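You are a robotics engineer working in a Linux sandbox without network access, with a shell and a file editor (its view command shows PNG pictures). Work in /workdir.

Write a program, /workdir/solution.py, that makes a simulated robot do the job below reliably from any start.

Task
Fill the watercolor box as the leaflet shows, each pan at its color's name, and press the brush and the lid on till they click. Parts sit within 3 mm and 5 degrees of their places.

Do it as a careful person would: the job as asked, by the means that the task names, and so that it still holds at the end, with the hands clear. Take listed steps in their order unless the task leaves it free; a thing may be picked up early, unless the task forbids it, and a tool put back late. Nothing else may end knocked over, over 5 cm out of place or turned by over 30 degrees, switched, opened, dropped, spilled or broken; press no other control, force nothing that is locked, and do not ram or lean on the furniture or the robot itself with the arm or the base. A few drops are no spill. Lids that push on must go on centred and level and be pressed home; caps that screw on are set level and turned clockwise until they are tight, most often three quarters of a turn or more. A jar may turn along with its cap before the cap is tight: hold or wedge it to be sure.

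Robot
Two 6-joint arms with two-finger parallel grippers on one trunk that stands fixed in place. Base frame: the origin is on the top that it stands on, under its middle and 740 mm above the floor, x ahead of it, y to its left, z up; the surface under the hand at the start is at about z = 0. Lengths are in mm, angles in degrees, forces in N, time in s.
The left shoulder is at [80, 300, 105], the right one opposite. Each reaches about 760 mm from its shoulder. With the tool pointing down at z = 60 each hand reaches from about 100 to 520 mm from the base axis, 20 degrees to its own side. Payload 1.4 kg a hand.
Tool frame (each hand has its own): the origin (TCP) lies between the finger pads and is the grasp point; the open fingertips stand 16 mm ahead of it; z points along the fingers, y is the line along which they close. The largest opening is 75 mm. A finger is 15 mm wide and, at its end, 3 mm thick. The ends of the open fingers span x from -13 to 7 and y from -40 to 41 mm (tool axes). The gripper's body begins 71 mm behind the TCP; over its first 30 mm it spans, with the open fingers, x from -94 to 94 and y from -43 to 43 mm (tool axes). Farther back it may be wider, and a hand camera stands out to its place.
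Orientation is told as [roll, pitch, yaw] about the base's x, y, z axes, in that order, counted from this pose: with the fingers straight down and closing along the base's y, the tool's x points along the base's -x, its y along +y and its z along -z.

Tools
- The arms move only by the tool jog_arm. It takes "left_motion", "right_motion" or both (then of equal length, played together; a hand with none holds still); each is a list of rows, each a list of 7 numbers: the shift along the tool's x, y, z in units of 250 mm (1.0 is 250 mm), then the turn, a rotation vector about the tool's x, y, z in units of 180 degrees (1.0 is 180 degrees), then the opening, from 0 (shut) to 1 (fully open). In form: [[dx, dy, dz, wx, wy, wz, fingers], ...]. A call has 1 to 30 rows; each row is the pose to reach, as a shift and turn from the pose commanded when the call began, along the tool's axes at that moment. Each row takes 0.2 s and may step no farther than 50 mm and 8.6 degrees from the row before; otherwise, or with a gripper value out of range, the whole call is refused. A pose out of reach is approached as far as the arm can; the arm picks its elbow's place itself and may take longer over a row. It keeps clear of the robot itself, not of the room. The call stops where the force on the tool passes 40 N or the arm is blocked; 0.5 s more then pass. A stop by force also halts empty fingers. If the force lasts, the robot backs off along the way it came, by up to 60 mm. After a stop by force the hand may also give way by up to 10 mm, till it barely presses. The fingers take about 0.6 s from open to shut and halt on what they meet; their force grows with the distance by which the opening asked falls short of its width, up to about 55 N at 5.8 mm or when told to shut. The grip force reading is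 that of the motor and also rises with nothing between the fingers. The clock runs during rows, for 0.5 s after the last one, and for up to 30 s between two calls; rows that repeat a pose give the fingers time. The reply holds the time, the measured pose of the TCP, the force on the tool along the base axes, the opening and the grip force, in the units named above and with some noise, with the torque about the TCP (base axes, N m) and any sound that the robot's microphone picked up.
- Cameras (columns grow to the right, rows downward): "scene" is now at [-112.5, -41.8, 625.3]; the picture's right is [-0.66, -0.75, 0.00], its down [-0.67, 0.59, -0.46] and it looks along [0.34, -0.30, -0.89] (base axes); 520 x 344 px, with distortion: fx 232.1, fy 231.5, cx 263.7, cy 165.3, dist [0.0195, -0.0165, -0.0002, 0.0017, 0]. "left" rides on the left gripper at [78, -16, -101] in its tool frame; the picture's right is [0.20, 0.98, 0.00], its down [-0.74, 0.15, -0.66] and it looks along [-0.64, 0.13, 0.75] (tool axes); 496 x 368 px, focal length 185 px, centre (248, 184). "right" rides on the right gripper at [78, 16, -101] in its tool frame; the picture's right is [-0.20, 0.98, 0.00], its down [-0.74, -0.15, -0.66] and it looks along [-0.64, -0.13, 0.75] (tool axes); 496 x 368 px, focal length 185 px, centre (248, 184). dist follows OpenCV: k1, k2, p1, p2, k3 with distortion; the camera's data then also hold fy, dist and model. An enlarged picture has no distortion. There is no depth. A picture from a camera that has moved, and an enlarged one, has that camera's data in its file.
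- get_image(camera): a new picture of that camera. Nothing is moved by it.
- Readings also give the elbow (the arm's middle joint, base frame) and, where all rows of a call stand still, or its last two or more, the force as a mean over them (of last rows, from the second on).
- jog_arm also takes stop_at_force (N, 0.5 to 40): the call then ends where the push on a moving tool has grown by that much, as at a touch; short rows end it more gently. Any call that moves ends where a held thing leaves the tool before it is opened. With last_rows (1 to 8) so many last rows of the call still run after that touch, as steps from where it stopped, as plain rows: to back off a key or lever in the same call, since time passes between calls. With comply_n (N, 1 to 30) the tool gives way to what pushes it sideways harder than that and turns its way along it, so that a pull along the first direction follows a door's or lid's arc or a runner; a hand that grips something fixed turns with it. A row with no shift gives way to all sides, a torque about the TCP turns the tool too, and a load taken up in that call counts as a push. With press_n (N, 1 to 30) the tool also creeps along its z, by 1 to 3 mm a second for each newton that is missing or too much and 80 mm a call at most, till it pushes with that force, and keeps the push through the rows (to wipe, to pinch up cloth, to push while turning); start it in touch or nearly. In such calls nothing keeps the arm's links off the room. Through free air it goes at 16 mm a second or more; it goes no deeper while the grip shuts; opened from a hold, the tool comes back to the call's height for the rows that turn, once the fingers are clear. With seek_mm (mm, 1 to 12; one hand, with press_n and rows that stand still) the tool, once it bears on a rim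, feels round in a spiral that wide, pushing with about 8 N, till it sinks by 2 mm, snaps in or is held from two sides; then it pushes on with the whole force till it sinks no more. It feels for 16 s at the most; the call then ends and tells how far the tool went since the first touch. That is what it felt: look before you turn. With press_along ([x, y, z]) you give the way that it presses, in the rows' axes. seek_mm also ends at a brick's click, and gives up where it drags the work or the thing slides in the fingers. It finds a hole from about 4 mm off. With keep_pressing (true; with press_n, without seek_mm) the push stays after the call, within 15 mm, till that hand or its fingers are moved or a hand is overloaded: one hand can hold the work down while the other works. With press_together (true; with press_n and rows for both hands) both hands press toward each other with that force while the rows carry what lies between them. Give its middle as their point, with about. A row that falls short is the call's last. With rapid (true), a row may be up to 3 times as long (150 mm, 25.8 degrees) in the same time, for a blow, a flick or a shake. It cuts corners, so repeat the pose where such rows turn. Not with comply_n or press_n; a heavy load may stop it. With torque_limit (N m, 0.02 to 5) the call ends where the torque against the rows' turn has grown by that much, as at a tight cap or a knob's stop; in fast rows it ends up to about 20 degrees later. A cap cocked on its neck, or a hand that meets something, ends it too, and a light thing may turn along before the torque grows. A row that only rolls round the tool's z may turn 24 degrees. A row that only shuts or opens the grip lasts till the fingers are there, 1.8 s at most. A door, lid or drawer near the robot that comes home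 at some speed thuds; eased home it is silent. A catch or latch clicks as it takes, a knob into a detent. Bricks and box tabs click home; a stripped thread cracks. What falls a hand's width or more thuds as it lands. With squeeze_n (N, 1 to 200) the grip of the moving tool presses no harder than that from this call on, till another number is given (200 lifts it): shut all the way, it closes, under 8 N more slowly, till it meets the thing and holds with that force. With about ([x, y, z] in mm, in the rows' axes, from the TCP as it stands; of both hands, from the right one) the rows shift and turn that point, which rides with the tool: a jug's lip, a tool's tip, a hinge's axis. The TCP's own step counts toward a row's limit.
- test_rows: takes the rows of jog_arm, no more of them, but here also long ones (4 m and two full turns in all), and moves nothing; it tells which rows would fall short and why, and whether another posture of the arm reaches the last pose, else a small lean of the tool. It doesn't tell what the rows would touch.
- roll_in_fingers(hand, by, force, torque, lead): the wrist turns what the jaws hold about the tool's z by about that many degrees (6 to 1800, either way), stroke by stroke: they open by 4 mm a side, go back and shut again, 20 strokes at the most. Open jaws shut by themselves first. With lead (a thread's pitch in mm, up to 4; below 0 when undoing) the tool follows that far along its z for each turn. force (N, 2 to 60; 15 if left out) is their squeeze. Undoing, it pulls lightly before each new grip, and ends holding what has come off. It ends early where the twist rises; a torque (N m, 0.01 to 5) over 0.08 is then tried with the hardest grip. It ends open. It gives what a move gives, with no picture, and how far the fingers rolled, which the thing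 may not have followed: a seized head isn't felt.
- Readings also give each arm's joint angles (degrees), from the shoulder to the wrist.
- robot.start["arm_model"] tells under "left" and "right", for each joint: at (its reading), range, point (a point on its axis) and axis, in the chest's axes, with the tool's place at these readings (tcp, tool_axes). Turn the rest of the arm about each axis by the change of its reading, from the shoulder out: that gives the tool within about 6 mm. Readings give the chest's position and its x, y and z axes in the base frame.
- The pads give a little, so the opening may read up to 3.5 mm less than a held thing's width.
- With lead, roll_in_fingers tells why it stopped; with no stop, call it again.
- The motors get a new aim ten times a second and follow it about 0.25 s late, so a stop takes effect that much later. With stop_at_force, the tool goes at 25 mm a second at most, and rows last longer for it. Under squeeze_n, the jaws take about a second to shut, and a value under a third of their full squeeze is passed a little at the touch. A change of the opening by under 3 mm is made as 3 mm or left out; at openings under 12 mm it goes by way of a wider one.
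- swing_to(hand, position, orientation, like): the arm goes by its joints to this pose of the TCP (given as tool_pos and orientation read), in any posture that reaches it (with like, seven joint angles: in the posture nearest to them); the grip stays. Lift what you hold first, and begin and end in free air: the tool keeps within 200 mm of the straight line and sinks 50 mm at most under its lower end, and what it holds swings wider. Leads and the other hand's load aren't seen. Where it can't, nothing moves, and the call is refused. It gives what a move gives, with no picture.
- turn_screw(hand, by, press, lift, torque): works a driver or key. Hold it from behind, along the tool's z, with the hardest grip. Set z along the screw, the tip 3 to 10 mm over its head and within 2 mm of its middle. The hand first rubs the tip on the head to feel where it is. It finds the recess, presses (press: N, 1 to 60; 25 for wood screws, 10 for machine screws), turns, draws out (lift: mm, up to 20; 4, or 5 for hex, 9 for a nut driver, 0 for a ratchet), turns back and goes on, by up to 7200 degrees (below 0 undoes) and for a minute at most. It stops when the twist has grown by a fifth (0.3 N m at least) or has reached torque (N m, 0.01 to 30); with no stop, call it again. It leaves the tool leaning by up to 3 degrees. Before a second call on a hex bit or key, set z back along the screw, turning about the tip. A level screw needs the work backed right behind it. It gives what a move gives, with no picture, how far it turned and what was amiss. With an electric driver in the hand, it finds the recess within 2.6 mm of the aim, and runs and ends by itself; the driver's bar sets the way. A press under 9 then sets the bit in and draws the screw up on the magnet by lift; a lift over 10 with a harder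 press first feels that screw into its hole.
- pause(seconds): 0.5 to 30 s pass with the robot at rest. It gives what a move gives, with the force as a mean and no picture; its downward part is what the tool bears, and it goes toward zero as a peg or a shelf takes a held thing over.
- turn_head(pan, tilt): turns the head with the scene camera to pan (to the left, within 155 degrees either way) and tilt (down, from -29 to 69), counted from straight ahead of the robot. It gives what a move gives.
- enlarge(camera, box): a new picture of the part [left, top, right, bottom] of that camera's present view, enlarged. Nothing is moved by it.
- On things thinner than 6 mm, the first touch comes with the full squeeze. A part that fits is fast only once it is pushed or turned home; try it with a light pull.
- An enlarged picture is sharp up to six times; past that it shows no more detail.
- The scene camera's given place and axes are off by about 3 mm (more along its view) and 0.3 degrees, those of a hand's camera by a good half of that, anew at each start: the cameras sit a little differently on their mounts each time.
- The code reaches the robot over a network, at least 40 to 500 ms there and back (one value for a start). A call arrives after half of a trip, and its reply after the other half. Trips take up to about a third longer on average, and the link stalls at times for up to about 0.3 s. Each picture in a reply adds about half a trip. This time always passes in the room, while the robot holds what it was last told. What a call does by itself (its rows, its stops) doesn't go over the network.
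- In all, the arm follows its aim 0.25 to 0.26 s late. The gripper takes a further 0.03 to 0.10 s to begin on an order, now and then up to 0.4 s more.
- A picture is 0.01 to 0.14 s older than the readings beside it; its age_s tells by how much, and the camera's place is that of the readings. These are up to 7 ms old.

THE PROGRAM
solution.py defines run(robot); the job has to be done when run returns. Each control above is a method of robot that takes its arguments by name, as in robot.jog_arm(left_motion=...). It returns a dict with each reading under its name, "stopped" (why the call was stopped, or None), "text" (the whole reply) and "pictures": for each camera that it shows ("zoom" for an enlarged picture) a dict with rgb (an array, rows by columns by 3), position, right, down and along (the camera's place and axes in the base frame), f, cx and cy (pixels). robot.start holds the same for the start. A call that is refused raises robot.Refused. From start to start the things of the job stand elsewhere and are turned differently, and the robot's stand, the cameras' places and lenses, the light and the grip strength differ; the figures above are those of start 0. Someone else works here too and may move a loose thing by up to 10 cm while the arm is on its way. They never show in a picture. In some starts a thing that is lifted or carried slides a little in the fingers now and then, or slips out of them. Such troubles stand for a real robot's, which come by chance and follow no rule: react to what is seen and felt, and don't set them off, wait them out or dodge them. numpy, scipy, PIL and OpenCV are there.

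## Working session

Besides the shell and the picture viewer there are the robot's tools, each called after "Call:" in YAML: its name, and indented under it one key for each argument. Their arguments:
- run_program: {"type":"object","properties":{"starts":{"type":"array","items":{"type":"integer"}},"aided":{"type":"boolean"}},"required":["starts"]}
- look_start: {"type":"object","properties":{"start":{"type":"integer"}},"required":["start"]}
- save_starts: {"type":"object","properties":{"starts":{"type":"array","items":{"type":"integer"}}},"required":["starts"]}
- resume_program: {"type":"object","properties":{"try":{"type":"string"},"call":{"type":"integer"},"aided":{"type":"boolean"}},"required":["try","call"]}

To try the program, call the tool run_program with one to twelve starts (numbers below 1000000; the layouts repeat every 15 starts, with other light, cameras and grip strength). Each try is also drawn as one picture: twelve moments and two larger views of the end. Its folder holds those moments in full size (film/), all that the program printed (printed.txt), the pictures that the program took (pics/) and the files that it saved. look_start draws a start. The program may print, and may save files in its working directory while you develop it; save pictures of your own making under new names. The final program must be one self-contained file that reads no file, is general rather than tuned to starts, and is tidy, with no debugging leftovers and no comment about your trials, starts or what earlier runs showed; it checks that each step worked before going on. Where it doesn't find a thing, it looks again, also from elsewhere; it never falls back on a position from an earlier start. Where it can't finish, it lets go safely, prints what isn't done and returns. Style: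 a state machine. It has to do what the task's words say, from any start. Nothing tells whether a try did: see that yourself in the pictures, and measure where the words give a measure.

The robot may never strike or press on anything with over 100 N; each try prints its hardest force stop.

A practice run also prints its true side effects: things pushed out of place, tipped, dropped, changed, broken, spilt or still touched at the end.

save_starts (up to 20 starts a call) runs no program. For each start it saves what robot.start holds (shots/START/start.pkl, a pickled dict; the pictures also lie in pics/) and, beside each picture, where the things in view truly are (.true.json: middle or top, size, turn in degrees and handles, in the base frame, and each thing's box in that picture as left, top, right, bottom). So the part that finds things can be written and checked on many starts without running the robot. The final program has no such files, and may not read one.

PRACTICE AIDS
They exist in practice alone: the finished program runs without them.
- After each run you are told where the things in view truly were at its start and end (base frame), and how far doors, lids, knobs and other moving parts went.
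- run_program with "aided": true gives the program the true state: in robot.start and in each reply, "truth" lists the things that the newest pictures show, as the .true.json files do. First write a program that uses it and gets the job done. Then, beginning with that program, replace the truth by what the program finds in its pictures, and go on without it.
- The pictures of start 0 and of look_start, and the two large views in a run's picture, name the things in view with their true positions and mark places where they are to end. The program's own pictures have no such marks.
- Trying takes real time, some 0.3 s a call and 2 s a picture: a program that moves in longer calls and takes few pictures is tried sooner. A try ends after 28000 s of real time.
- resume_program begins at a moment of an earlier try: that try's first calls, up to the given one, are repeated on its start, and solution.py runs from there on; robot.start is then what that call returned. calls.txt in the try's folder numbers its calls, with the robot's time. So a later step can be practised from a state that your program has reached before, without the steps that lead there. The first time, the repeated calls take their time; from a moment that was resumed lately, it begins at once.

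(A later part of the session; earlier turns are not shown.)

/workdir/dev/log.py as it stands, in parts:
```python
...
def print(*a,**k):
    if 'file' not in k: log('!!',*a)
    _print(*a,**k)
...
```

View /workdir/runs/053_start115/film.png

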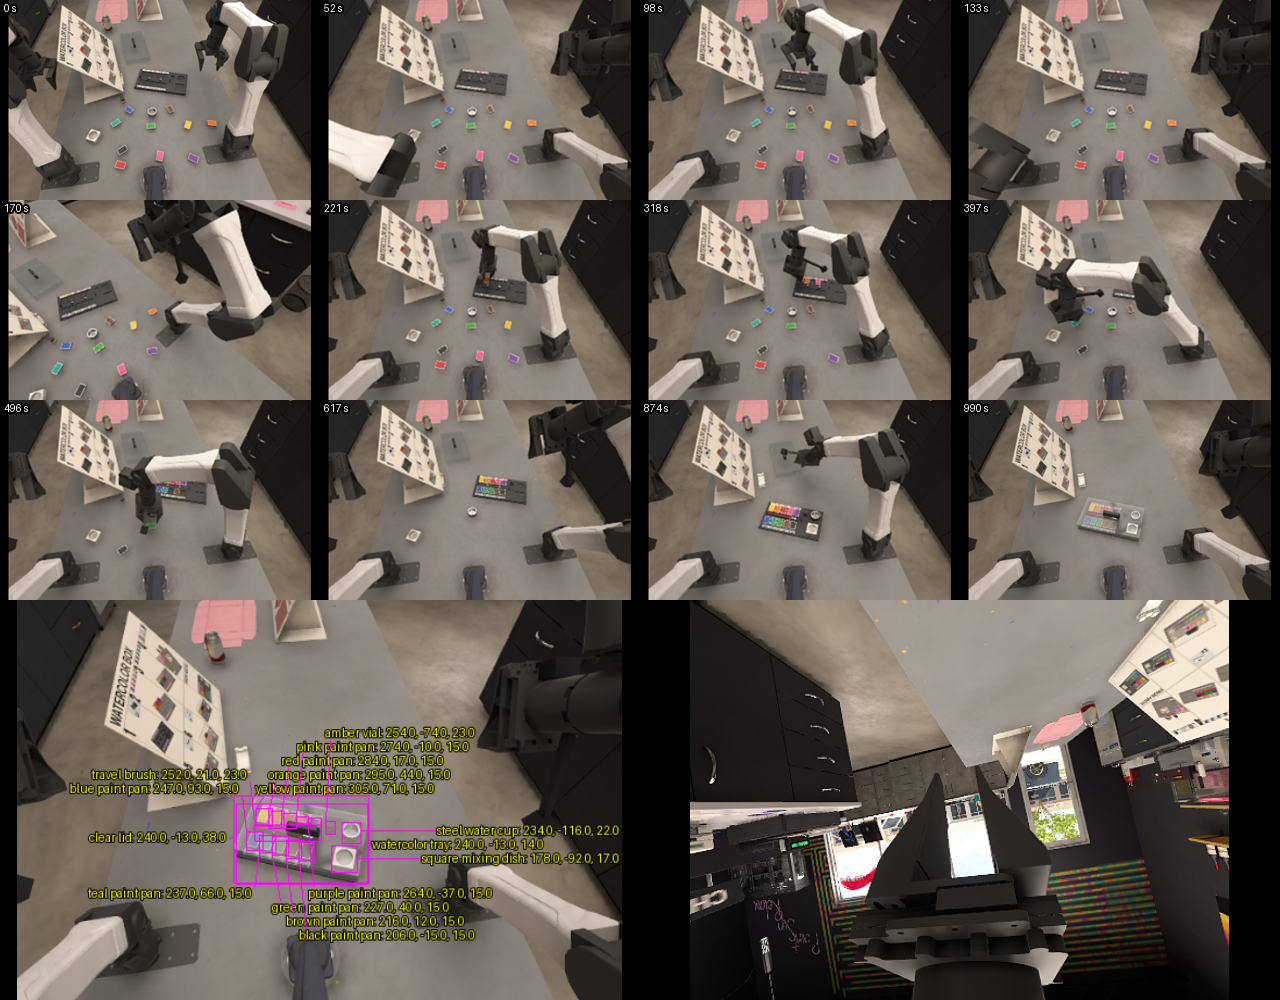

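```bash
cd /workdir/dev; cat > endcheck.py <<'E'
import numpy as np
# tray x y yaw; then ten pans, vial, cup, dish, brush, lid as x y z yaw
R={
112:"236 -23 147|305 -105 15 -33|280 -89 15 147|256 -73 15 147|231 -58 15 -33|207 -42 15 -33|338 -53 15 147|314 -37 15 -33|289 -21 15 -33|265 -6 15 147|241 10 15 147|173 -24 23 0|135 4 22 0|171 53 17 -33|266 -43 23 147|236 -23 38 147",
113:"284 -302 -91|316 -201 15 89|316 -229 15 -90|316 -259 15 -90|315 -288 15 -90|316 -317 15 -91|255 -200 15 89|254 -229 15 -91|254 -258 15 90|253 -287 15 89|253 -316 15 -91|319 -356 23 0|314 -402 22 0|254 -398 17 -1|285 -266 23 -91|284 -302 38 89",
114:"210 -241 -88|237 -139 15 -88|238 -168 15 -88|239 -196 15 -88|240 -225 15 -88|241 -254 15 -88|175 -140 15 92|176 -169 15 92|177 -199 15 -88|178 -227 15 -89|179 -257 15 92|247 -293 23 0|244 -339 22 0|183 -339 17 -88|209 -205 23 -88|210 -241 38 -88",
115:"240 -13 -111|305 71 15 -111|295 44 15 69|284 17 15 -111|274 -10 15 69|264 -37 15 -111|247 93 15 -111|237 66 15 -111|227 40 15 69|216 12 15 -111|206 -15 15 -111|254 -74 23 0|234 -116 22 0|178 -92 17 159|252 21 23 -111|240 -13 38 69",
116:"257 -292 -86|280 -188 15 94|282 -217 15 94|284 -246 15 -86|286 -275 15 94|288 -303 15 95|218 -193 15 -86|220 -221 15 -86|222 -251 15 -86|224 -279 15 94|226 -308 15 -86|295 -342 23 0|295 -388 22 0|234 -389 17 -175|254 -256 23 -86|257 -292 38 94",
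117:"275 -252 -93|311 -151 15 -93|309 -181 15 -93|308 -209 15 -93|306 -238 15 -93|305 -267 15 -93|249 -148 15 87|248 -177 15 -93|246 -206 15 86|245 -235 15 87|243 -264 15 87|307 -307 23 0|300 -353 22 0|240 -346 17 177|276 -216 23 -93|275 -252 38 -93",
118:"223 -343 99|207 -448 15 99|203 -419 15 99|199 -390 15 99|194 -362 15 99|190 -334 15 -81|269 -438 15 99|265 -410 15 99|260 -381 15 -82|255 -353 15 -81|252 -324 15 -81|180 -295 23 0|178 -249 22 0|238 -243 17 9|228 -378 23 99|223 -343 38 99",
119:"276 -325 -97|320 -228 15 -97|316 -257 15 83|312 -285 15 -97|309 -314 15 -97|305 -344 15 83|258 -220 15 83|254 -249 15 -97|251 -277 15 -97|247 -307 15 83|243 -335 15 -97|304 -382 23 0|293 -428 22 0|234 -417 17 -7|280 -290 23 -97|276 -325 38 82",
120:"293 -308 -90|324 -206 15 90|324 -236 15 -90|324 -264 15 90|323 -294 15 90|324 -322 15 -90|262 -207 15 90|261 -235 15 90|262 -265 15 -90|261 -293 15 -90|262 -322 15 -90|328 -362 23 0|324 -407 22 0|263 -404 17 -90|293 -272 23 -90|293 -308 38 90",
121:"234 -41 -9|138 5 15 -9|166 1 15 171|195 -4 15 171|224 -8 15 171|253 -13 15 171|129 -57 15 -9|157 -61 15 171|186 -65 15 -9|215 -69 15 171|243 -74 15 171|292 -16 23 0|336 -26 22 0|324 -86 17 -99|198 -36 23 -9|234 -41 38 171",
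122:"248 -15 -111|313 69 15 69|303 42 15 69|293 15 15 69|282 -13 15 -111|272 -39 15 -111|256 91 15 69|245 64 15 -111|235 37 15 -111|224 10 15 -111|214 -17 15 -111|262 -77 23 0|242 -118 22 0|186 -94 17 -21|261 19 23 -111|248 -15 38 69",
123:"239 -251 -84|258 -146 15 97|262 -175 15 97|265 -203 15 97|268 -232 15 96|272 -261 15 97|197 -153 15 -83|200 -182 15 -84|203 -211 15 -84|206 -240 15 96|209 -269 15 97|279 -299 23 0|280 -346 22 0|220 -350 17 7|235 -215 23 -83|239 -251 38 -84"}
S=[(-102+29*i,y,15,180) for y in(31,-31) for i in range(5)]+[(53,35,23,0),(99,31,22,0),(96,-30,17,90),(-36,0,22.5,360),(0,0,38,180)]
for s,t in R.items():
    v=[list(map(float,p.split())) for p in t.split('|')]; x,y,a=v[0]; c,n=np.cos(np.radians(a)),np.sin(np.radians(a)); d=[];e=[]
    for p,q in zip(v[1:],S):
        u=(c*(p[0]-x)+n*(p[1]-y),-n*(p[0]-x)+c*(p[1]-y),p[2]); d.append(np.linalg.norm(np.subtract(u,q[:3])))
        e.append(abs((p[3]-a+q[3]/2)%q[3]-q[3]/2) if q[3] else 0)
    print(s,'worst %.1f mm, %.0f deg'%(max(d),max(e)))
E
python3 endcheck.py; cd ..; grep -n -i "start\b\|trial\|earlier run\|debug\|TODO\|truth\|open(\|pickle\|time\.sleep" solution.py | head -20; grep -n "print(" solution.py
```

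```text
112 worst 1.7 mm, 0 deg
113 worst 1.8 mm, 1 deg
114 worst 1.1 mm, 1 deg
115 worst 1.1 mm, 0 deg
116 worst 1.2 mm, 1 deg
117 worst 1.0 mm, 1 deg
118 worst 1.5 mm, 1 deg
119 worst 2.0 mm, 1 deg
120 worst 1.4 mm, 0 deg
121 worst 1.5 mm, 0 deg
122 worst 0.9 mm, 0 deg
123 worst 1.2 mm, 1 deg
510:def line(start, end, step, facing=(0, 0, 0), behind=(0, 0, 0), radius=(0, 0)):
511:    start, end = np.array(start, float), np.array(end, float)
512:    length = np.linalg.norm(end - start)
515:    return np.hstack([start + (end - start) * shares,
516:                      np.tile(np.r_[(end - start) / length, facing, behind], (count, 1)),
529:    for start, end in zip(corners, np.roll(corners, -1, 0)):
530:        outward = np.cross(end - start, (0, 0, 1)) / np.linalg.norm(end - start)
531:        ends = (start, end) if bright == "inside" else (end, start)
536:def contour(start, end, radius, step, bright="inside"):
539:    return np.vstack([line(start, end, step, radius=radius),
540:                      line(end, start, step, radius=radius[::-1])])
548:            inside, start, end = hull.points[np.roll(face, -i)]
550:            if np.cross(end - start, inside - start) @ normal > 0:
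551:                start, end = end, start
553:                edges.append(line(start, end, step, normal, beyond))
599:        edges += [line(start, end, 1.3) for start, end in zip(corners, corners[1:])]
623:    edges = [contour((0, 0, start), (0, 0, end), radii, 3.5) for start, end, *radii in (
680:        start, steps = carry(inverse(pose), eye), rays @ pose[:3, :3] + 1e-9
681:        walls = np.stack([(-half - 1 - start) / steps, (half + 1 - start) / steps])
957:        return max((fit_outline(view, outline, start, (3, 3, 3, 8, 8, 8), 2, cover, layer)
2116:                print(f"{self.part.name if self.part else 'survey'}: {trouble}")
2473:            print(f"the hands could not be parked: {trouble}")
2475:        print("Not done: " + ", ".join(left) if left else "The box is filled and closed.")
```

```bash
cd /workdir; grep -n "#" solution.py | grep -v "# -----" | cut -c1-130
```

```text
24:# Poses
28:DOWN = np.diag([-1.0, 1.0, -1.0, 1.0])  # the tool with its fingers straight down
102:# The robot's build
111:FINGER_REACH = 16.0  # how far the fingertips stand ahead of the TCP
113:# Balls (x, y, z, radius) that cover each link, in the frame of the joint before it.
174:    # At each height over the fingertip: its thickness, and how far back it spans.
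197:# Pictures
314:# The things of the job
317:DECK, FLOOR = 13.8, 8.2  # heights of the tray's deck and of its pockets' floors
319:LABELS_MIDDLE = (-44.05, 0.0, DECK)  # between the two strips with the colours' names
320:BAR_ROWS = {1: 54.5, -1: -61.85}  # where the labels show each colour as a bar
324:BRUSH_AXIS, BRUSH_RADIUS = 17.0, 5.0  # the height of the brush's axis on its rest, and its radius
327:LEAFLET_SHEET = turn(X, 60)  # on its stand: x along its foot, y up the sheet, z out of its face
331:FALLEN = shift(-15, 0, 10) @ turn(Y, 90)  # the vial on its side, with its cap toward x
355:# What the robot keeps its hands out of: the feet of its arms and of its head's pole.
364:    pose: np.ndarray = None  # where it was last seen, if anywhere
365:    seat: np.ndarray = None  # its place in the tray's frame
366:    lost: bool = True  # it has to be searched for
367:    rough: bool = False  # it was found anew, and has to be measured from close by
369:    tries: int = 0  # troubles with it so far
370:    moves: int = 0  # how often it was set down elsewhere on the table
371:    missed: list = field(default_factory=list)  # where a close look did not show it
372:    barred: list = field(default_factory=list)  # the hands and tool poses that did not get it
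394:        # The pans beside the clips go in first, while the fingers have room at their long sides.
436:    tool: np.ndarray  # the tool's pose in the thing's frame
439:    crosswise: bool  # the fingers close along the thing's x
444:    # Where along its x, the tool's turn, the width there, the fingertips' height and their
445:    # shifts along the side.
462:            cost += 6 * (kind == "tray" and width > 4)  # held by its edges, an end stop can twist
464:    if kind == "vial":  # should it fall over, it is taken across its middle or by its ends
501:# Outlines: points on the edges of a thing, and how to fit them to a picture
504:# The columns of an outline. Seen along ALONG, the brighter side of an edge is its left one. An
505:# edge shows from where FACING points and BEHIND does not; either may be nil. With a RADIUS, the
506:# point lies on the axis of a round part whose contour runs that far to its left.
708:    share: float  # of the edges in sight, how many were found in their place
709:    sight: float  # of the edges that face the camera, how many were in sight
710:    spread: np.ndarray  # the pose's standard deviations
727:    # Besides the pose, it is unknown how much thicker than it is a blurred red thing shows.
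744:        # Amber tells the glass from its label, but shows the cap less well than all colours do.
780:# Finding things on the table
817:    count: int  # how many of the likeliest places to look into
818:    share: float  # of its edges, how many have to show there
819:    marks: list  # features, each with the height and the points at which it shows
848:STRAY_VIAL = [  # in whatever way it may have fallen
882:    if pattern.kind == "brush":  # only its red part was looked for, which lies off its middle
904:    if kind == "brush":  # the wrong way round, it has no brown bristles beyond a bare ferrule
928:    # Rings of points: their height and radius, how steeply they face up, and whether it is glass.
952:        if kind == "vial":  # its cap hardly shows against the deck
961:    if kind == "vial":  # its glass looks much the same end for end
966:# The red, green and blue light that each paint gives back, counted in that of the bare top.
1007:    poses = poses[(poses[:, :3, 1] * poses[:, :3, 3]).sum(1) > -60]  # those that face the robot
1011:        if best.share < 0.9:  # it may stand askew
1017:# The arms
1041:# The doubt in an arm's errors: its base's shift and tilt, its joints' offsets, and how far they
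1042:# give for each N m of weight.
1044:STIFFNESS = np.array([280.0, 280.0, 155.0, 14.0, 14.0, 11.0])  # of the joints, in N m a radian
1069:        self.load = None  # the part that the fingers hold
1070:        self.held = None  # its pose in the tool's frame
1071:        self.opening = OPENING  # as last asked for
1078:        self.looks = 0  # how many it has learned from
1079:        self.taught = False  # it has been to the tray to learn
1242:# Room to move
1245:TUCKED = np.array([0.0, -25.0, 110.0, 84.0, 0.0, 0.0])  # the hand high and near the arm's base
1246:PARKED = np.array([0.0, -40.0, 90.0, 84.0, 0.0, 0.0])  # folded up over the base
1247:JOINT_WEIGHTS = np.array([1.0, 1.0, 0.9, 0.55, 0.4, 0.25])  # how far each joint moves the hand
1266:            # The robot keeps clear of itself by its readings.
1386:        chosen = (widths == width) & (tools[..., 2, 2] < -0.6)  # the hand has to come from above
1419:    # At each stage: the share of the tilt, the shift toward the corner, the height, the rows.
1430:# The bench: what is known of the things on it, and the ways to look at them
1433:AREA = ((-60, -900), (920, 900))  # the corners of the part of the table that is searched
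1434:ZOOMS = {"brush": 1.5, "lid": 2.0}  # for a close look; smaller parts take more
1436:# Doubts in the pose of a thing
1437:LEVEL = (3, 3, 0.3, 0.3, 0.3, 3)  # that is taken to stand level,
1438:LOOSE = (5, 5, 3, 1, 1, 3)  # that is seen from an arm whose errors are not quite known,
1439:UNTAUGHT = np.array([14, 14, 12, 2.5, 2.5, 3])  # or not known at all,
1440:SHIFTED = np.array([14, 14, 1.5, 0.5, 0.5, 3])  # that may have been pushed along the table,
1441:GRIPPED = np.array([3, 0.4, 2.5, 0.6, 4, 0.6])  # that was just gripped,
1442:HELD = np.array([1, 0.4, 0.8, 0.4, 1.5, 0.4])  # that was seen in the grip.
1461:        self.leaflet_merit = -1.0  # how well the leaflet showed when its pose was taken
1462:        self.overviews = []  # the head camera's latest pictures, each with its mask
1464:        self.occupied = []  # blocks at the places that a close look did not show bare
1505:    # Moving through free air
1552:    # Searching
1672:    # Places on the table
1704:    # Looking from close by
1760:        if kind == "brush":  # it may lie on its rest or on the table, and point either way
1802:        if part.fallen:  # its x is to point down, and on the table it lies level
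1831:        if fit.share < hold.share - 0.1:  # it may have slid
1861:# Plans
1864:BETWEEN_ARMS = shift(230)  # a place that both hands reach with ease
1874:    twin: np.ndarray  # the turn of the thing that the grip refers to
1875:    goal_twin: np.ndarray  # the same at the goal
1877:    hold: Fit = None  # how the thing was first seen to lie in the fingers
1911:    # At the seat, the camera has to see the tray's labels; far out, an arm makes no small moves.
2038:    # The fingertips get a hold only while they lean by less than 45 degrees.
2046:    unseen = (inverse(tools) @ (*lid.middle, 1))[..., 0] > 30  # the handle, by the hand's camera
2092:# The job
2098:    TRIES = 8  # troubles with one part before it is given up
2099:    STROKES = 14  # of the fingertips on a lid that lies too far off
2100:    STEPS = 450  # states before the whole job is given up
2104:        self.part = self.plan = self.arm = None  # what is being worked on, how and by which arm
2105:        self.frame = None  # the tray's pose as the working arm's camera last saw it
2107:        self.shoved = False  # the leaflet has been pushed back
2108:        self.postponed = set()  # parts that no hand gets at until something else has been moved
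2122:    # States: finding and planning
2145:            part.done = False  # its catch was heard to let go
2154:        propped = self.bench.leaflet.pose[2, 3] > 15  # its foot lies on something
2206:    # States: taking a thing
2214:        part.barred.append((arm.hand, tool))  # should there be no way, or nothing show from there
2262:    # States: seating a part
2353:    # States: bringing things within reach
2400:        lid.barred.append((arm.hand, stroke.tool))  # should the lid stay where it is
2405:    # States: troubles
2477:    # What the states share
```

Call:
run_program:
  starts: [124,125,126,127,128,129,130,131]
  aided: false

```text
start 124: the program ran to its end; ended at 689 s after 576 calls; force stops 0; side effects: none; picture: runs/054_start124/film.png
truly, at the start (base frame, mm): watercolor tray middle [503.0, -43.0, 14.0], turned 3.0 degrees; yellow paint pan middle [261.0, 21.0, 7.0], turned 17.0 degrees; orange paint pan middle [255.0, -67.0, 7.0], turned -18.0 degrees; red paint pan middle [92.0, 121.0, 7.0], turned -107.0 degrees; pink paint pan middle [166.0, 50.0, 7.0], turned 99.0 degrees; purple paint pan middle [213.0, -175.0, 7.0], turned 117.0 degrees; blue paint pan middle [377.0, 112.0, 7.0], turned -41.0 degrees; teal paint pan middle [298.0, 92.0, 7.0], turned 89.0 degrees; green paint pan middle [321.0, -53.0, 7.0], turned -34.0 degrees; brown paint pan middle [334.0, -215.0, 7.0], turned -112.0 degrees; black paint pan middle [316.0, 41.0, 7.0], turned -18.0 degrees; amber vial middle [285.0, 137.0, 15.0], turned 15.0 degrees; steel water cup middle [420.0, -163.0, 14.0], turned -75.0 degrees; square mixing dish middle [105.0, -48.0, 9.0], turned 77.0 degrees; travel brush middle [605.0, 118.0, 17.0], turned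 -29.0 degrees; clear lid middle [785.0, -20.0, 30.0], turned 83.0 degrees
truly, at the end (base frame, mm): watercolor tray middle [230.0, -8.0, 14.0], turned 5.0 degrees; yellow paint pan middle [126.0, 14.0, 15.0], turned 5.0 degrees; orange paint pan middle [155.0, 17.0, 15.0], turned 5.0 degrees; red paint pan middle [184.0, 19.0, 15.0], turned -175.0 degrees; pink paint pan middle [213.0, 21.0, 15.0], turned 5.0 degrees; purple paint pan middle [242.0, 24.0, 15.0], turned -175.0 degrees; blue paint pan middle [131.0, -47.0, 15.0], turned 5.0 degrees; teal paint pan middle [160.0, -45.0, 15.0], turned 4.0 degrees; green paint pan middle [189.0, -43.0, 15.0], turned -176.0 degrees; brown paint pan middle [218.0, -40.0, 15.0], turned 4.0 degrees; black paint pan middle [247.0, -38.0, 15.0], turned 5.0 degrees; amber vial middle [280.0, 31.0, 23.0], turned -54.0 degrees; steel water cup middle [327.0, 30.0, 22.0], turned 155.0 degrees; square mixing dish middle [328.0, -30.0, 17.0], turned 94.0 degrees; travel brush middle [195.0, -11.0, 23.0], turned 4.0 degrees; clear lid middle [230.0, -8.0, 38.0], turned 5.0 degrees
The box is filled and closed.

start 125: the program ran to its end; ended at 821 s after 624 calls; force stops 0; side effects: none; picture: runs/054_start125/film.png
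truly, at the start (base frame, mm): watercolor tray middle [211.0, 64.0, 14.0], turned -158.0 degrees; yellow paint pan middle [339.0, 223.0, 7.0], turned -7.0 degrees; orange paint pan middle [218.0, 371.0, 7.0], turned 156.0 degrees; red paint pan middle [308.0, 387.0, 7.0], turned 105.0 degrees; pink paint pan middle [261.0, 457.0, 7.0], turned 29.0 degrees; blue paint pan middle [316.0, 323.0, 7.0], turned -86.0 degrees; teal paint pan middle [423.0, 301.0, 7.0], turned 67.0 degrees; green paint pan middle [270.0, 261.0, 7.0], turned -51.0 degrees; brown paint pan middle [127.0, 225.0, 7.0], turned -71.0 degrees; black paint pan middle [413.0, 368.0, 7.0], turned -86.0 degrees; amber vial middle [468.0, 375.0, 15.0], turned 102.0 degrees; steel water cup middle [377.0, 487.0, 14.0], turned 119.0 degrees; square mixing dish middle [437.0, 168.0, 9.0], turned -157.0 degrees; travel brush middle [449.0, 35.0, 17.0], turned -92.0 degrees; clear lid middle [255.0, -251.0, 30.0], turned 86.0 degrees; wine can middle [510.0, -475.0, 48.0], turned 90.0 degrees
truly, at the end (base frame, mm): watercolor tray middle [211.0, 64.0, 14.0], turned -158.0 degrees; yellow paint pan middle [317.0, 73.0, 15.0], turned -158.0 degrees; orange paint pan middle [290.0, 62.0, 15.0], turned 22.0 degrees; red paint pan middle [263.0, 51.0, 15.0], turned 22.0 degrees; pink paint pan middle [236.0, 41.0, 15.0], turned -158.0 degrees; purple paint pan middle [168.0, 381.0, 12.0], turned 140.0 degrees; blue paint pan middle [294.0, 131.0, 15.0], turned 22.0 degrees; teal paint pan middle [266.0, 120.0, 15.0], turned 22.0 degrees; green paint pan middle [240.0, 110.0, 15.0], turned 22.0 degrees; brown paint pan middle [213.0, 98.0, 15.0], turned -158.0 degrees; black paint pan middle [186.0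, 87.0, 15.0], turned -158.0 degrees; amber vial middle [175.0, 11.0, 23.0], turned 34.0 degrees; steel water cup middle [131.0, -2.0, 22.0], turned 7.0 degrees; square mixing dish middle [111.0, 55.0, 17.0], turned -158.0 degrees; travel brush middle [244.0, 77.0, 23.0], turned -158.0 degrees; clear lid middle [255.0, -251.0, 30.0], turned 86.0 degrees
truly, parts that move: pink tray right back ear turns from 90 (shut) to 0 (open) degrees: 0 at the start, 0 to 0 on the way, 0 at the end
purple: the left arm was stopped: stopped in row 5 (left hand): the held thing left the tool; the commanded pose is now the measured one
purple: it, or the tray, is nowhere to be seen
purple: it, or the tray, is nowhere to be seen
purple: it, or the tray, is nowhere to be seen
Not done: purple, lid

start 126: the program ran to its end; ended at 697 s after 491 calls; force stops 0; side effects: none; picture: runs/054_start126/film.png
truly, at the start (base frame, mm): watercolor tray middle [508.0, -145.0, 14.0], turned 74.0 degrees; yellow paint pan middle [254.0, 7.0, 7.0], turned -137.0 degrees; orange paint pan middle [243.0, -83.0, 7.0], turned -20.0 degrees; red paint pan middle [167.0, 90.0, 7.0], turned 95.0 degrees; pink paint pan middle [92.0, 24.0, 7.0], turned 81.0 degrees; purple paint pan middle [242.0, -137.0, 7.0], turned 76.0 degrees; blue paint pan middle [343.0, 133.0, 7.0], turned -59.0 degrees; teal paint pan middle [340.0, 66.0, 7.0], turned -6.0 degrees; green paint pan middle [346.0, -34.0, 7.0], turned -20.0 degrees; brown paint pan middle [317.0, -138.0, 7.0], turned -63.0 degrees; black paint pan middle [193.0, 17.0, 7.0], turned 10.0 degrees; amber vial middle [182.0, -144.0, 15.0], turned -66.0 degrees; steel water cup middle [409.0, 110.0, 14.0], turned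 -33.0 degrees; square mixing dish middle [239.0, 149.0, 9.0], turned 10.0 degrees; travel brush middle [534.0, 63.0, 17.0], turned 1.0 degrees; clear lid middle [785.0, -134.0, 30.0], turned -142.0 degrees
truly, at the end (base frame, mm): watercolor tray middle [245.0, -25.0, 14.0], turned 72.0 degrees; yellow paint pan middle [185.0, -113.0, 15.0], turned -108.0 degrees; orange paint pan middle [194.0, -85.0, 15.0], turned -108.0 degrees; red paint pan middle [203.0, -58.0, 15.0], turned 72.0 degrees; pink paint pan middle [211.0, -30.0, 15.0], turned 72.0 degrees; purple paint pan middle [220.0, -2.0, 15.0], turned 72.0 degrees; blue paint pan middle [244.0, -131.0, 15.0], turned 72.0 degrees; teal paint pan middle [253.0, -103.0, 15.0], turned -108.0 degrees; green paint pan middle [262.0, -76.0, 15.0], turned -108.0 degrees; brown paint pan middle [270.0, -49.0, 15.0], turned -108.0 degrees; black paint pan middle [279.0, -21.0, 15.0], turned 72.0 degrees; amber vial middle [228.0, 37.0, 23.0], turned 17.0 degrees; steel water cup middle [246.0, 79.0, 22.0], turned -67.0 degrees; square mixing dish middle [303.0, 57.0, 17.0], turned -108.0 degrees; travel brush middle [234.0, -59.0, 23.0], turned 72.0 degrees; clear lid middle [245.0, -25.0, 38.0], turned -108.0 degrees
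The box is filled and closed.

start 127: the program ran to its end; ended at 785 s after 576 calls; force stops 0; side effects: none; picture: runs/054_start127/film.png
truly, at the start (base frame, mm): watercolor tray middle [523.0, -121.0, 14.0], turned 143.0 degrees; yellow paint pan middle [376.0, 64.0, 7.0], turned 63.0 degrees; orange paint pan middle [234.0, -151.0, 7.0], turned -157.0 degrees; red paint pan middle [167.0, 48.0, 7.0], turned -19.0 degrees; pink paint pan middle [103.0, -20.0, 7.0], turned -11.0 degrees; purple paint pan middle [179.0, -262.0, 7.0], turned -75.0 degrees; blue paint pan middle [347.0, 121.0, 7.0], turned 167.0 degrees; teal paint pan middle [219.0, 57.0, 7.0], turned -28.0 degrees; green paint pan middle [313.0, 46.0, 7.0], turned -6.0 degrees; brown paint pan middle [341.0, -29.0, 7.0], turned 95.0 degrees; black paint pan middle [208.0, -20.0, 7.0], turned -34.0 degrees; amber vial middle [273.0, -14.0, 15.0], turned -178.0 degrees; steel water cup middle [464.0, 87.0, 14.0], turned 91.0 degrees; square mixing dish middle [267.0, 239.0, 9.0], turned -10.0 degrees; travel brush middle [576.0, 102.0, 17.0], turned -30.0 degrees; clear lid middle [776.0, 21.0, 30.0], turned 86.0 degrees
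truly, at the end (base frame, mm): watercolor tray middle [233.0, -12.0, 14.0], turned 146.0 degrees; yellow paint pan middle [300.0, -95.0, 15.0], turned -34.0 degrees; orange paint pan middle [276.0, -78.0, 15.0], turned 146.0 degrees; red paint pan middle [252.0, -62.0, 15.0], turned 146.0 degrees; pink paint pan middle [228.0, -46.0, 15.0], turned -34.0 degrees; purple paint pan middle [204.0, -29.0, 15.0], turned -34.0 degrees; blue paint pan middle [334.0, -43.0, 15.0], turned 146.0 degrees; teal paint pan middle [310.0, -27.0, 15.0], turned -34.0 degrees; green paint pan middle [286.0, -11.0, 15.0], turned -34.0 degrees; brown paint pan middle [262.0, 5.0, 15.0], turned 146.0 degrees; black paint pan middle [239.0, 21.0, 15.0], turned 146.0 degrees; amber vial middle [170.0, -12.0, 23.0], turned 91.0 degrees; steel water cup middle [133.0, 17.0, 22.0], turned 60.0 degrees; square mixing dish middle [170.0, 66.0, 17.0], turned -34.0 degrees; travel brush middle [263.0, -32.0, 23.0], turned 146.0 degrees; clear lid middle [233.0, -12.0, 38.0], turned -34.0 degrees
tray: it is not where it was
The box is filled and closed.

start 128: the program ran to its end; ended at 508 s after 468 calls; force stops 0; side effects: none; picture: runs/054_start128/film.png
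truly, at the start (base frame, mm): watercolor tray middle [284.0, -302.0, 14.0], turned -91.0 degrees; yellow paint pan middle [282.0, -38.0, 7.0], turned -173.0 degrees; orange paint pan middle [116.0, -61.0, 7.0], turned -113.0 degrees; red paint pan middle [384.0, 5.0, 7.0], turned 74.0 degrees; pink paint pan middle [342.0, 120.0, 7.0], turned 10.0 degrees; purple paint pan middle [227.0, 53.0, 7.0], turned -161.0 degrees; blue paint pan middle [444.0, -85.0, 7.0], turned -96.0 degrees; teal paint pan middle [374.0, -101.0, 7.0], turned -77.0 degrees; green paint pan middle [279.0, -131.0, 7.0], turned -105.0 degrees; brown paint pan middle [112.0, -154.0, 7.0], turned 110.0 degrees; black paint pan middle [400.0, -162.0, 7.0], turned -107.0 degrees; amber vial middle [326.0, -489.0, 15.0], turned 83.0 degrees; steel water cup middle [458.0, 15.0, 14.0], turned -119.0 degrees; square mixing dish middle [133.0, -243.0, 9.0], turned -96.0 degrees; travel brush middle [444.0, -300.0, 17.0], turned -91.0 degrees; clear lid middle [286.0, -628.0, 30.0], turned -6.0 degrees
truly, at the end (base frame, mm): watercolor tray middle [284.0, -302.0, 14.0], turned -91.0 degrees; yellow paint pan middle [317.0, -200.0, 15.0], turned 90.0 degrees; orange paint pan middle [316.0, -230.0, 15.0], turned -91.0 degrees; red paint pan middle [316.0, -258.0, 15.0], turned -91.0 degrees; pink paint pan middle [315.0, -288.0, 15.0], turned -91.0 degrees; purple paint pan middle [316.0, -317.0, 15.0], turned -91.0 degrees; blue paint pan middle [255.0, -200.0, 15.0], turned 89.0 degrees; teal paint pan middle [254.0, -229.0, 15.0], turned -91.0 degrees; green paint pan middle [253.0, -258.0, 15.0], turned 89.0 degrees; brown paint pan middle [254.0, -287.0, 15.0], turned 90.0 degrees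; black paint pan middle [253.0, -316.0, 15.0], turned -91.0 degrees; amber vial middle [319.0, -355.0, 23.0], turned -142.0 degrees; steel water cup middle [314.0, -401.0, 23.0], turned -149.0 degrees; square mixing dish middle [253.0, -398.0, 17.0], turned 0.0 degrees; travel brush middle [285.0, -266.0, 23.0], turned -90.0 degrees; clear lid middle [284.0, -302.0, 38.0], turned 89.0 degrees
The box is filled and closed.

start 129: the program ran to its end; ended at 506 s after 455 calls; force stops 0; side effects: none; picture: runs/054_start129/film.png
truly, at the start (base frame, mm): watercolor tray middle [210.0, -241.0, 14.0], turned -88.0 degrees; yellow paint pan middle [244.0, 15.0, 7.0], turned -124.0 degrees; orange paint pan middle [169.0, 24.0, 7.0], turned -56.0 degrees; red paint pan middle [435.0, 24.0, 7.0], turned -122.0 degrees; pink paint pan middle [249.0, 74.0, 7.0], turned -44.0 degrees; purple paint pan middle [145.0, 89.0, 7.0], turned -150.0 degrees; blue paint pan middle [283.0, -70.0, 7.0], turned -2.0 degrees; teal paint pan middle [351.0, -123.0, 7.0], turned 132.0 degrees; green paint pan middle [215.0, -53.0, 7.0], turned 173.0 degrees; brown paint pan middle [79.0, -165.0, 7.0], turned -25.0 degrees; black paint pan middle [332.0, -41.0, 7.0], turned -67.0 degrees; amber vial middle [353.0, -325.0, 15.0], turned 171.0 degrees; steel water cup middle [43.0, -94.0, 14.0], turned 170.0 degrees; square mixing dish middle [251.0, 169.0, 9.0], turned -1.0 degrees; travel brush middle [398.0, -221.0, 17.0], turned -87.0 degrees; clear lid middle [309.0, -590.0, 30.0], turned 179.0 degrees
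truly, at the end (base frame, mm): watercolor tray middle [210.0, -241.0, 14.0], turned -88.0 degrees; yellow paint pan middle [238.0, -138.0, 15.0], turned -88.0 degrees; orange paint pan middle [239.0, -167.0, 15.0], turned -88.0 degrees; red paint pan middle [240.0, -196.0, 15.0], turned -88.0 degrees; pink paint pan middle [241.0, -225.0, 15.0], turned -88.0 degrees; purple paint pan middle [242.0, -254.0, 15.0], turned -88.0 degrees; blue paint pan middle [175.0, -141.0, 15.0], turned 92.0 degrees; teal paint pan middle [176.0, -170.0, 15.0], turned 92.0 degrees; green paint pan middle [177.0, -198.0, 15.0], turned -88.0 degrees; brown paint pan middle [178.0, -227.0, 15.0], turned -88.0 degrees; black paint pan middle [179.0, -256.0, 15.0], turned 92.0 degrees; amber vial middle [246.0, -293.0, 23.0], turned 158.0 degrees; steel water cup middle [244.0, -340.0, 22.0], turned -129.0 degrees; square mixing dish middle [183.0, -338.0, 17.0], turned -89.0 degrees; travel brush middle [208.0, -205.0, 23.0], turned -88.0 degrees; clear lid middle [210.0, -241.0, 38.0], turned -88.0 degrees
The box is filled and closed.

start 130: the program ran to its end; ended at 911 s after 733 calls; force stops 0; side effects: none; picture: runs/054_start130/film.png
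truly, at the start (base frame, mm): watercolor tray middle [457.0, -87.0, 14.0], turned -108.0 degrees; yellow paint pan middle [191.0, -163.0, 7.0], turned -118.0 degrees; orange paint pan middle [185.0, -268.0, 7.0], turned 166.0 degrees; red paint pan middle [67.0, 121.0, 7.0], turned 161.0 degrees; pink paint pan middle [79.0, -27.0, 7.0], turned -107.0 degrees; purple paint pan middle [53.0, -152.0, 7.0], turned -33.0 degrees; blue paint pan middle [301.0, 85.0, 7.0], turned -42.0 degrees; teal paint pan middle [243.0, 144.0, 7.0], turned 31.0 degrees; green paint pan middle [207.0, -6.0, 7.0], turned -3.0 degrees; brown paint pan middle [279.0, -102.0, 7.0], turned -76.0 degrees; black paint pan middle [122.0, 114.0, 7.0], turned -152.0 degrees; amber vial middle [358.0, 113.0, 15.0], turned -35.0 degrees; steel water cup middle [271.0, -18.0, 14.0], turned -121.0 degrees; square mixing dish middle [197.0, 232.0, 9.0], turned 154.0 degrees; clear lid middle [752.0, 42.0, 30.0], turned 7.0 degrees; leaflet middle [588.0, 252.0, 143.0], turned 10.0 degrees
truly, at the end (base frame, mm): watercolor tray middle [245.0, -12.0, 14.0], turned -111.0 degrees; yellow paint pan middle [310.0, 71.0, 15.0], turned -111.0 degrees; orange paint pan middle [300.0, 44.0, 15.0], turned 69.0 degrees; red paint pan middle [290.0, 17.0, 15.0], turned -111.0 degrees; pink paint pan middle [279.0, -10.0, 15.0], turned 69.0 degrees; purple paint pan middle [269.0, -37.0, 15.0], turned -111.0 degrees; blue paint pan middle [253.0, 94.0, 15.0], turned -111.0 degrees; teal paint pan middle [242.0, 67.0, 15.0], turned -111.0 degrees; green paint pan middle [231.0, 40.0, 15.0], turned 69.0 degrees; brown paint pan middle [221.0, 12.0, 15.0], turned -111.0 degrees; black paint pan middle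 [211.0, -15.0, 15.0], turned -111.0 degrees; amber vial middle [258.0, -74.0, 23.0], turned -86.0 degrees; steel water cup middle [239.0, -116.0, 22.0], turned 38.0 degrees; square mixing dish middle [172.0, -88.0, 21.0], turned 69.0 degrees; travel brush middle [258.0, 21.0, 23.0], turned -111.0 degrees; clear lid middle [752.0, 42.0, 30.0], turned 7.0 degrees
green: it is not where it was
dish: it does not go into its pocket
dish: it is not where it was
dish: it, or the tray, is nowhere to be seen
dish: it, or the tray, is nowhere to be seen
Not done: dish, lid

start 131: the program ran to its end; ended at 473 s after 439 calls; force stops 0; side effects: none; picture: runs/054_start131/film.png
truly, at the start (base frame, mm): watercolor tray middle [256.0, -292.0, 14.0], turned -86.0 degrees; yellow paint pan middle [227.0, -57.0, 7.0], turned 153.0 degrees; orange paint pan middle [82.0, -42.0, 7.0], turned 38.0 degrees; red paint pan middle [400.0, 115.0, 7.0], turned -55.0 degrees; pink paint pan middle [256.0, 31.0, 7.0], turned 140.0 degrees; purple paint pan middle [129.0, 75.0, 7.0], turned 88.0 degrees; blue paint pan middle [439.0, -167.0, 7.0], turned -82.0 degrees; teal paint pan middle [377.0, -110.0, 7.0], turned -92.0 degrees; green paint pan middle [315.0, -97.0, 7.0], turned 73.0 degrees; brown paint pan middle [87.0, -144.0, 7.0], turned 121.0 degrees; black paint pan middle [491.0, -84.0, 7.0], turned -80.0 degrees; amber vial middle [173.0, -460.0, 15.0], turned 103.0 degrees; steel water cup middle [390.0, -296.0, 14.0], turned -65.0 degrees; square mixing dish middle [434.0, -13.0, 9.0], turned 170.0 degrees; travel brush middle [399.0, -409.0, 17.0], turned -62.0 degrees; clear lid middle [161.0, -663.0, 30.0], turned -24.0 degrees
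truly, at the end (base frame, mm): watercolor tray middle [257.0, -292.0, 14.0], turned -86.0 degrees; yellow paint pan middle [280.0, -188.0, 15.0], turned 94.0 degrees; orange paint pan middle [282.0, -217.0, 15.0], turned 94.0 degrees; red paint pan middle [284.0, -245.0, 15.0], turned -85.0 degrees; pink paint pan middle [286.0, -275.0, 15.0], turned 94.0 degrees; purple paint pan middle [289.0, -304.0, 15.0], turned 94.0 degrees; blue paint pan middle [218.0, -193.0, 15.0], turned -86.0 degrees; teal paint pan middle [220.0, -221.0, 15.0], turned -86.0 degrees; green paint pan middle [222.0, -250.0, 15.0], turned -86.0 degrees; brown paint pan middle [224.0, -279.0, 15.0], turned 94.0 degrees; black paint pan middle [226.0, -309.0, 15.0], turned -86.0 degrees; amber vial middle [295.0, -343.0, 23.0], turned 152.0 degrees; steel water cup middle [295.0, -389.0, 22.0], turned 45.0 degrees; square mixing dish middle [234.0, -389.0, 17.0], turned -175.0 degrees; travel brush middle [254.0, -256.0, 23.0], turned -86.0 degrees; clear lid middle [257.0, -292.0, 38.0], turned 94.0 degrees
The box is filled and closed.
```

```bash
cd /workdir; ls runs/054_start130/pics | grep -v json | tail -150 | tr '\n' ' '; echo; ls runs/054_start125/pics | grep -v json | wc -l; awk '{print $1,$2,$4,$5,$6}' runs/054_start130/calls.txt | awk '{k=$3; if(k!=p) printf "\n%s %s %s",$1,$2,k; else printf "."; p=k}' | tail -75 | tr '\n' ';'; cat runs/054_start130/pics/$(ls runs/054_start130/pics | grep json | tail -1) | head -c 900; sed -n 1,40p src/p2_pictures.py
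```

```text
498_zoom.png 501_right.png 502_zoom.png 504_right.png 506_right.png 508_right.png 510_right.png 512_right.png 513_zoom.png 516_right.png 517_zoom.png 520_right.png 522_right.png 524_right.png 526_right.png 527_zoom.png 533_zoom.png 534_zoom.png 535_zoom.png 540_zoom.png 541_left.png 543_zoom.png 544_zoom.png 545_zoom.png 546_zoom.png 547_zoom.png 548_zoom.png 549_zoom.png 550_zoom.png 551_zoom.png 554_zoom.png 555_zoom.png 556_zoom.png 557_zoom.png 558_zoom.png 559_zoom.png 560_zoom.png 561_zoom.png 562_zoom.png 567_left.png 570_left.png 575_right.png 580_left.png 583_left.png 586_left.png 589_right.png 592_left.png 596_zoom.png 597_zoom.png 598_zoom.png 599_zoom.png 600_zoom.png 601_zoom.png 602_zoom.png 603_zoom.png 604_zoom.png 607_zoom.png 608_zoom.png 609_zoom.png 610_zoom.png 611_zoom.png 612_zoom.png 613_zoom.png 614_zoom.png 615_zoom.png 617_zoom.png 618_zoom.png 619_zoom.png 620_zoom.png 621_zoom.png 622_zoom.png 623_zoom.png 624_zoom.png 625_zoom.png 628_zoom.png 629_zoom.png 630_zoom.png 631_zoom.png 632_zoom.png 633_zoom.png 634_zoom.png 635_zoom.png 636_zoom.png 641_left.png 644_left.png 649_right.png 653_left.png 657_left.png 660_left.png 663_right.png 666_left.png 669_zoom.png 670_zoom.png 671_zoom.png 672_zoom.png 673_zoom.png 674_zoom.png 675_zoom.png 676_zoom.png 677_zoom.png 680_zoom.png 681_zoom.png 682_zoom.png 683_zoom.png 684_zoom.png 685_zoom.png 686_zoom.png 687_zoom.png 688_zoom.png 692_zoom.png 697_zoom.png 701_right.png 702_zoom.png 705_right.png 706_zoom.png 708_right.png 710_right.png 712_right.png 714_right.png 715_zoom.png 718_right.png 719_zoom.png 729_zoom.png 730_zoom.png 731_zoom.png 732_zoom.png 733_zoom.png 734_zoom.png 735_zoom.png 736_zoom.png 737_zoom.png 738_zoom.png 739_zoom.png 740_zoom.png 741_zoom.png 742_zoom.png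 743_zoom.png 744_zoom.png 745_zoom.png 746_zoom.png 748_right.png 757_right.png 760_zoom.png 764_zoom.png 767_left.png 768_zoom.png 771_left.png 772_zoom.png 774_left.png 775_zoom.png 
345
550 643.5 jog_arm.;552 646.4 get_image;553 649.8 jog_arm;554 651.2 turn_head;555 651.3 enlarge........;564 654.2 turn_head.;566 660.5 enlarge........;575 663.1 turn_head;576 668.9 enlarge........;585 678.9 jog_arm.;587 681.4 enlarge........;596 691.5 jog_arm..;599 695.6 get_image;600 701.5 jog_arm.;602 702.3 get_image;603 708.0 jog_arm...;607 715.8 get_image;608 721.3 jog_arm..;611 725.6 get_image;612 731.8 jog_arm.;614 734.6 get_image;615 740.6 jog_arm.;617 741.6 get_image;618 744.0 jog_arm.;620 746.4 get_image;621 749.6 jog_arm.;623 752.3 get_image;624 755.5 jog_arm;625 757.0 turn_head;626 757.1 enlarge........;635 759.7 turn_head.;637 766.7 enlarge........;646 769.6 turn_head;647 778.5 jog_arm;648 778.5 enlarge;649 780.0 jog_arm...;653 783.6 enlarge;654 785.3 jog_arm..;657 792.2 get_image;658 792.8 enlarge;659 793.8 jog_arm.;661 794.6 get_image;662 795.1 enlarge;663 796.0 jog_arm;664 796.0 get_image;665 797.3 jog_arm;666 797.4 get_image;667 798.5 jog_arm;668 798.6 get_image;669 800.5 jog_arm;670 800.6 get_image;671 801.1 enlarge;672 802.5 jog_arm.;674 803.9 get_image;675 804.5 enlarge;676 807.1 jog_arm.......;684 826.6 enlarge.................;702 864.1 jog_arm;703 864.2 get_image;704 865.6 jog_arm......;711 878.5 get_image;712 884.0 jog_arm.;714 887.7 enlarge;715 889.6 jog_arm..;718 891.8 enlarge;719 893.2 jog_arm.;721 897.1 get_image;722 897.3 enlarge;723 898.5 jog_arm.;725 899.3 get_image;726 899.5 enlarge;727 901.1 jog_arm;728 901.2 get_image;729 901.3 enlarge;730 904.7 jog_arm...{"position": [277.9, 114.4, 121.6], "right": [0.9839, -0.1731, -0.0449], "down": [-0.0735, -0.6209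, 0.7805], "along": [-0.163, -0.7645, -0.6236], "f": 276.6, "cx": 238.3, "cy": 265.7, "age_s": 0.04}# ---------------------------------------------------------------------------------------------
# Pictures
# ---------------------------------------------------------------------------------------------

class View:
    """A picture without distortion, with its lens and the pose that was read for its camera."""

    def __init__(self, rgb, lens, camera):
        self.rgb = rgb
        self.focal, self.middle = lens[0], np.array(lens[1:], float)
        self.camera = camera
        self.size = np.array(rgb.shape[1::-1])
        self.layers = {}

    @classmethod
    def of(cls, picture):
        axes = np.array([picture["right"], picture["down"], picture["along"]], float).T
        camera = shift(*picture["position"])
        camera[:3, :3] = Rotation.from_matrix(axes).as_matrix()
        rgb, lens = np.ascontiguousarray(picture["rgb"]), [picture[k] for k in ("f", "cx", "cy")]
        if picture.get("dist") is not None:
            ideal = np.array([[lens[0], 0, lens[1] - 0.5], [0, lens[0], lens[2] - 0.5], [0, 0, 1]])
            real = ideal.copy()
            real[1, 1] = picture.get("fy", lens[0])
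            rgb = cv2.undistort(rgb, real, np.array(picture["dist"], float), None, ideal)
        return cls(rgb, lens, camera)

    @classmethod
    def joined(cls, views):
        """One picture from overlapping enlargements of the same view."""
        focal = views[0].focal
        low = np.min([-v.middle * focal / v.focal for v in views], 0)
        high = np.max([(v.size - v.middle) * focal / v.focal for v in views], 0)
        size = tuple(int(n) for n in high - low)
        total, weights = np.zeros(size[::-1] + (3,), np.float32), np.zeros(size[::-1], np.float32)
        for view in views:
            scale = focal / view.focal
            offset = (0.5 - view.middle) * scale - low - 0.5
            warp = np.array([[scale, 0, offset[0]], [0, scale, offset[1]]])
            ramps = [np.minimum(np.arange(n), np.arange(n)[::-1]) + 0.01 for n in view.size]
```

```bash
cd /workdir; sed -n 85,160p src/p4_outlines.py
```

```text
            edges += [loop(POCKETS[part.kind], (*at, DECK), 4.5, "outside"),
                      loop(POCKETS[part.kind], (*at, FLOOR), 6, shows="far")]
        elif part.kind == "pan":
            edges += [loop((24.3, 36.3), (*at, FLOOR + 14), 7, shows="far"),
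                      loop((20.8, 32.8), (*at, FLOOR + 14), 7, "outside")]
    return np.vstack(edges)


def finger_outline(width):
    """The fingertips in the tool's frame, as the hand's camera sees them."""
    edges = []
    for side in (1, -1):
        corners = np.array([(-19.1, 0, -0.7), (-5, 0, 15.3), (5.7, 0, 15.3), (5.7, 2.6, 15.3),
                            (6, 5.5, -1.7)])[::side]
        corners[:, 1] = side * (corners[:, 1] + width / 2)
        edges += [line(start, end, 1.3) for start, end in zip(corners, corners[1:])]
    return np.vstack(edges)


def pan_outline(step):
    return np.vstack([loop((24.15, 36.15), (0, 0, 14), step, shows="far"),
                      loop((21, 33), (0, 0, 14.2), step, "outside"),
                      loop((24.15, 36.15), (0, 0, 12.85), step, shows="near"),
                      loop((24, 36), (0, 0, 6.2), step, "outside", "near")])


def vial_outline():
    """The amber glass and the dark cap, also as they show from beneath."""
    top, rim = loop(17, (0, 0, 30), 1.3, "outside"), round_end((30, 8.5), (22, 8.5), dark=True)
    top[:, FACING] = 0, 0, 1
    return np.vstack([top, rim[rim[:, FACING][:, 2] < 0.5],
                      loop(17, (0, 0, 22), 1.3, "outside", "near"),
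                      round_end((0, 8.5), (1.5, 10), (9, 10.9)),
                      contour((0, 0, 2), (0, 0, 19), (10, 10), 1.5),
                      contour((0, 0, 23), (0, 0, 29), (8.5, 8.5), 1.5, "outside")])


def brush_outline():
    """The red handle and the brown bristles, which point along x."""
    edges = [contour((0, 0, start), (0, 0, end), radii, 3.5) for start, end, *radii in (
        (-74, -66, 3.25, 4.15), (-66, -56, 4.15, 4.6), (-56, 36, 4.6, 4.55), (58, 65, 3.8, 3.6))]
    edges += [contour((0, 0, 66), (0, 0, 73), (3.25, 1.7), 1.2),
              loop(9.4, (0, 0, 36.4), 0.6, "outside", "near"),
              loop(7.8, (0, 0, 57.1), 0.6, shows="near"), round_end((-75, 3.2), (-66, 4.2))]
    return moved(np.vstack(edges), turn(Y, 90))


def handle_outline(step):
    profile = ((35.9, LID_TOP - 0.8), (34.3, 56.5), (32.2, 60))
    return silhouette([(end * x, side * 6.8, z) for x, z in profile
                       for end in (1, -1) for side in (1, -1)], step)


OUTLINES = {
    "tray": tray_outline(),
    "pan": pan_outline(1.5),
    "vial": vial_outline(),
    "cup": np.vstack([loop(38, (0, 0, 28), 2), loop(32.9, (0, 0, 28), 2),
                      loop(38, (0, 0, 1.2), 2, shows="near"),
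                      contour((0, 0, 3), (0, 0, 26), (19, 19), 2)]),
    "dish": np.vstack([loop((44, 44), (0, 0, 18), 2), loop(35.9, (0, 0, 18), 2.5),
                       loop((44, 44), (0, 0, 2.1), 2, shows="near")]),
    "brush": brush_outline(),
    "lid": handle_outline(2),
    "leaflet": moved(loop((LEAFLET_WIDTH, LEAFLET_HEIGHT), (0, LEAFLET_HEIGHT / 2, 0), 6),
                     LEAFLET_SHEET),
}
LAYERS = {"tray": "white", "pan": "white", "vial": "amber", "cup": "colour", "dish": "colour",
          "brush": "red", "lid": "white"}


def edge_points(outline, eye):
    """Where an outline's points lie as seen from the eye, and which of them face it."""
    rays = outline[:, POINT] - eye[..., None, :]
    rays = rays / np.linalg.norm(rays, axis=-1, keepdims=True)
    points = outline[:, POINT] + np.zeros_like(rays)
```

```bash
cd /workdir/runs/054_start130/pics; python3 -c "
import cv2,numpy as np
n=['517_zoom','527_zoom','533_zoom','534_zoom','535_zoom','540_zoom','541_left','567_left']
I=[cv2.resize(cv2.imread(k+'.png'),(400,300)) for k in n]
for k,i in zip(n,I): cv2.putText(i,k,(3,16),0,.6,(0,255,255),2)
cv2.imwrite('/workdir/pics/a.png',np.vstack([np.hstack(I[:4]),np.hstack(I[4:])]))"
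```

```text
(no output)
```

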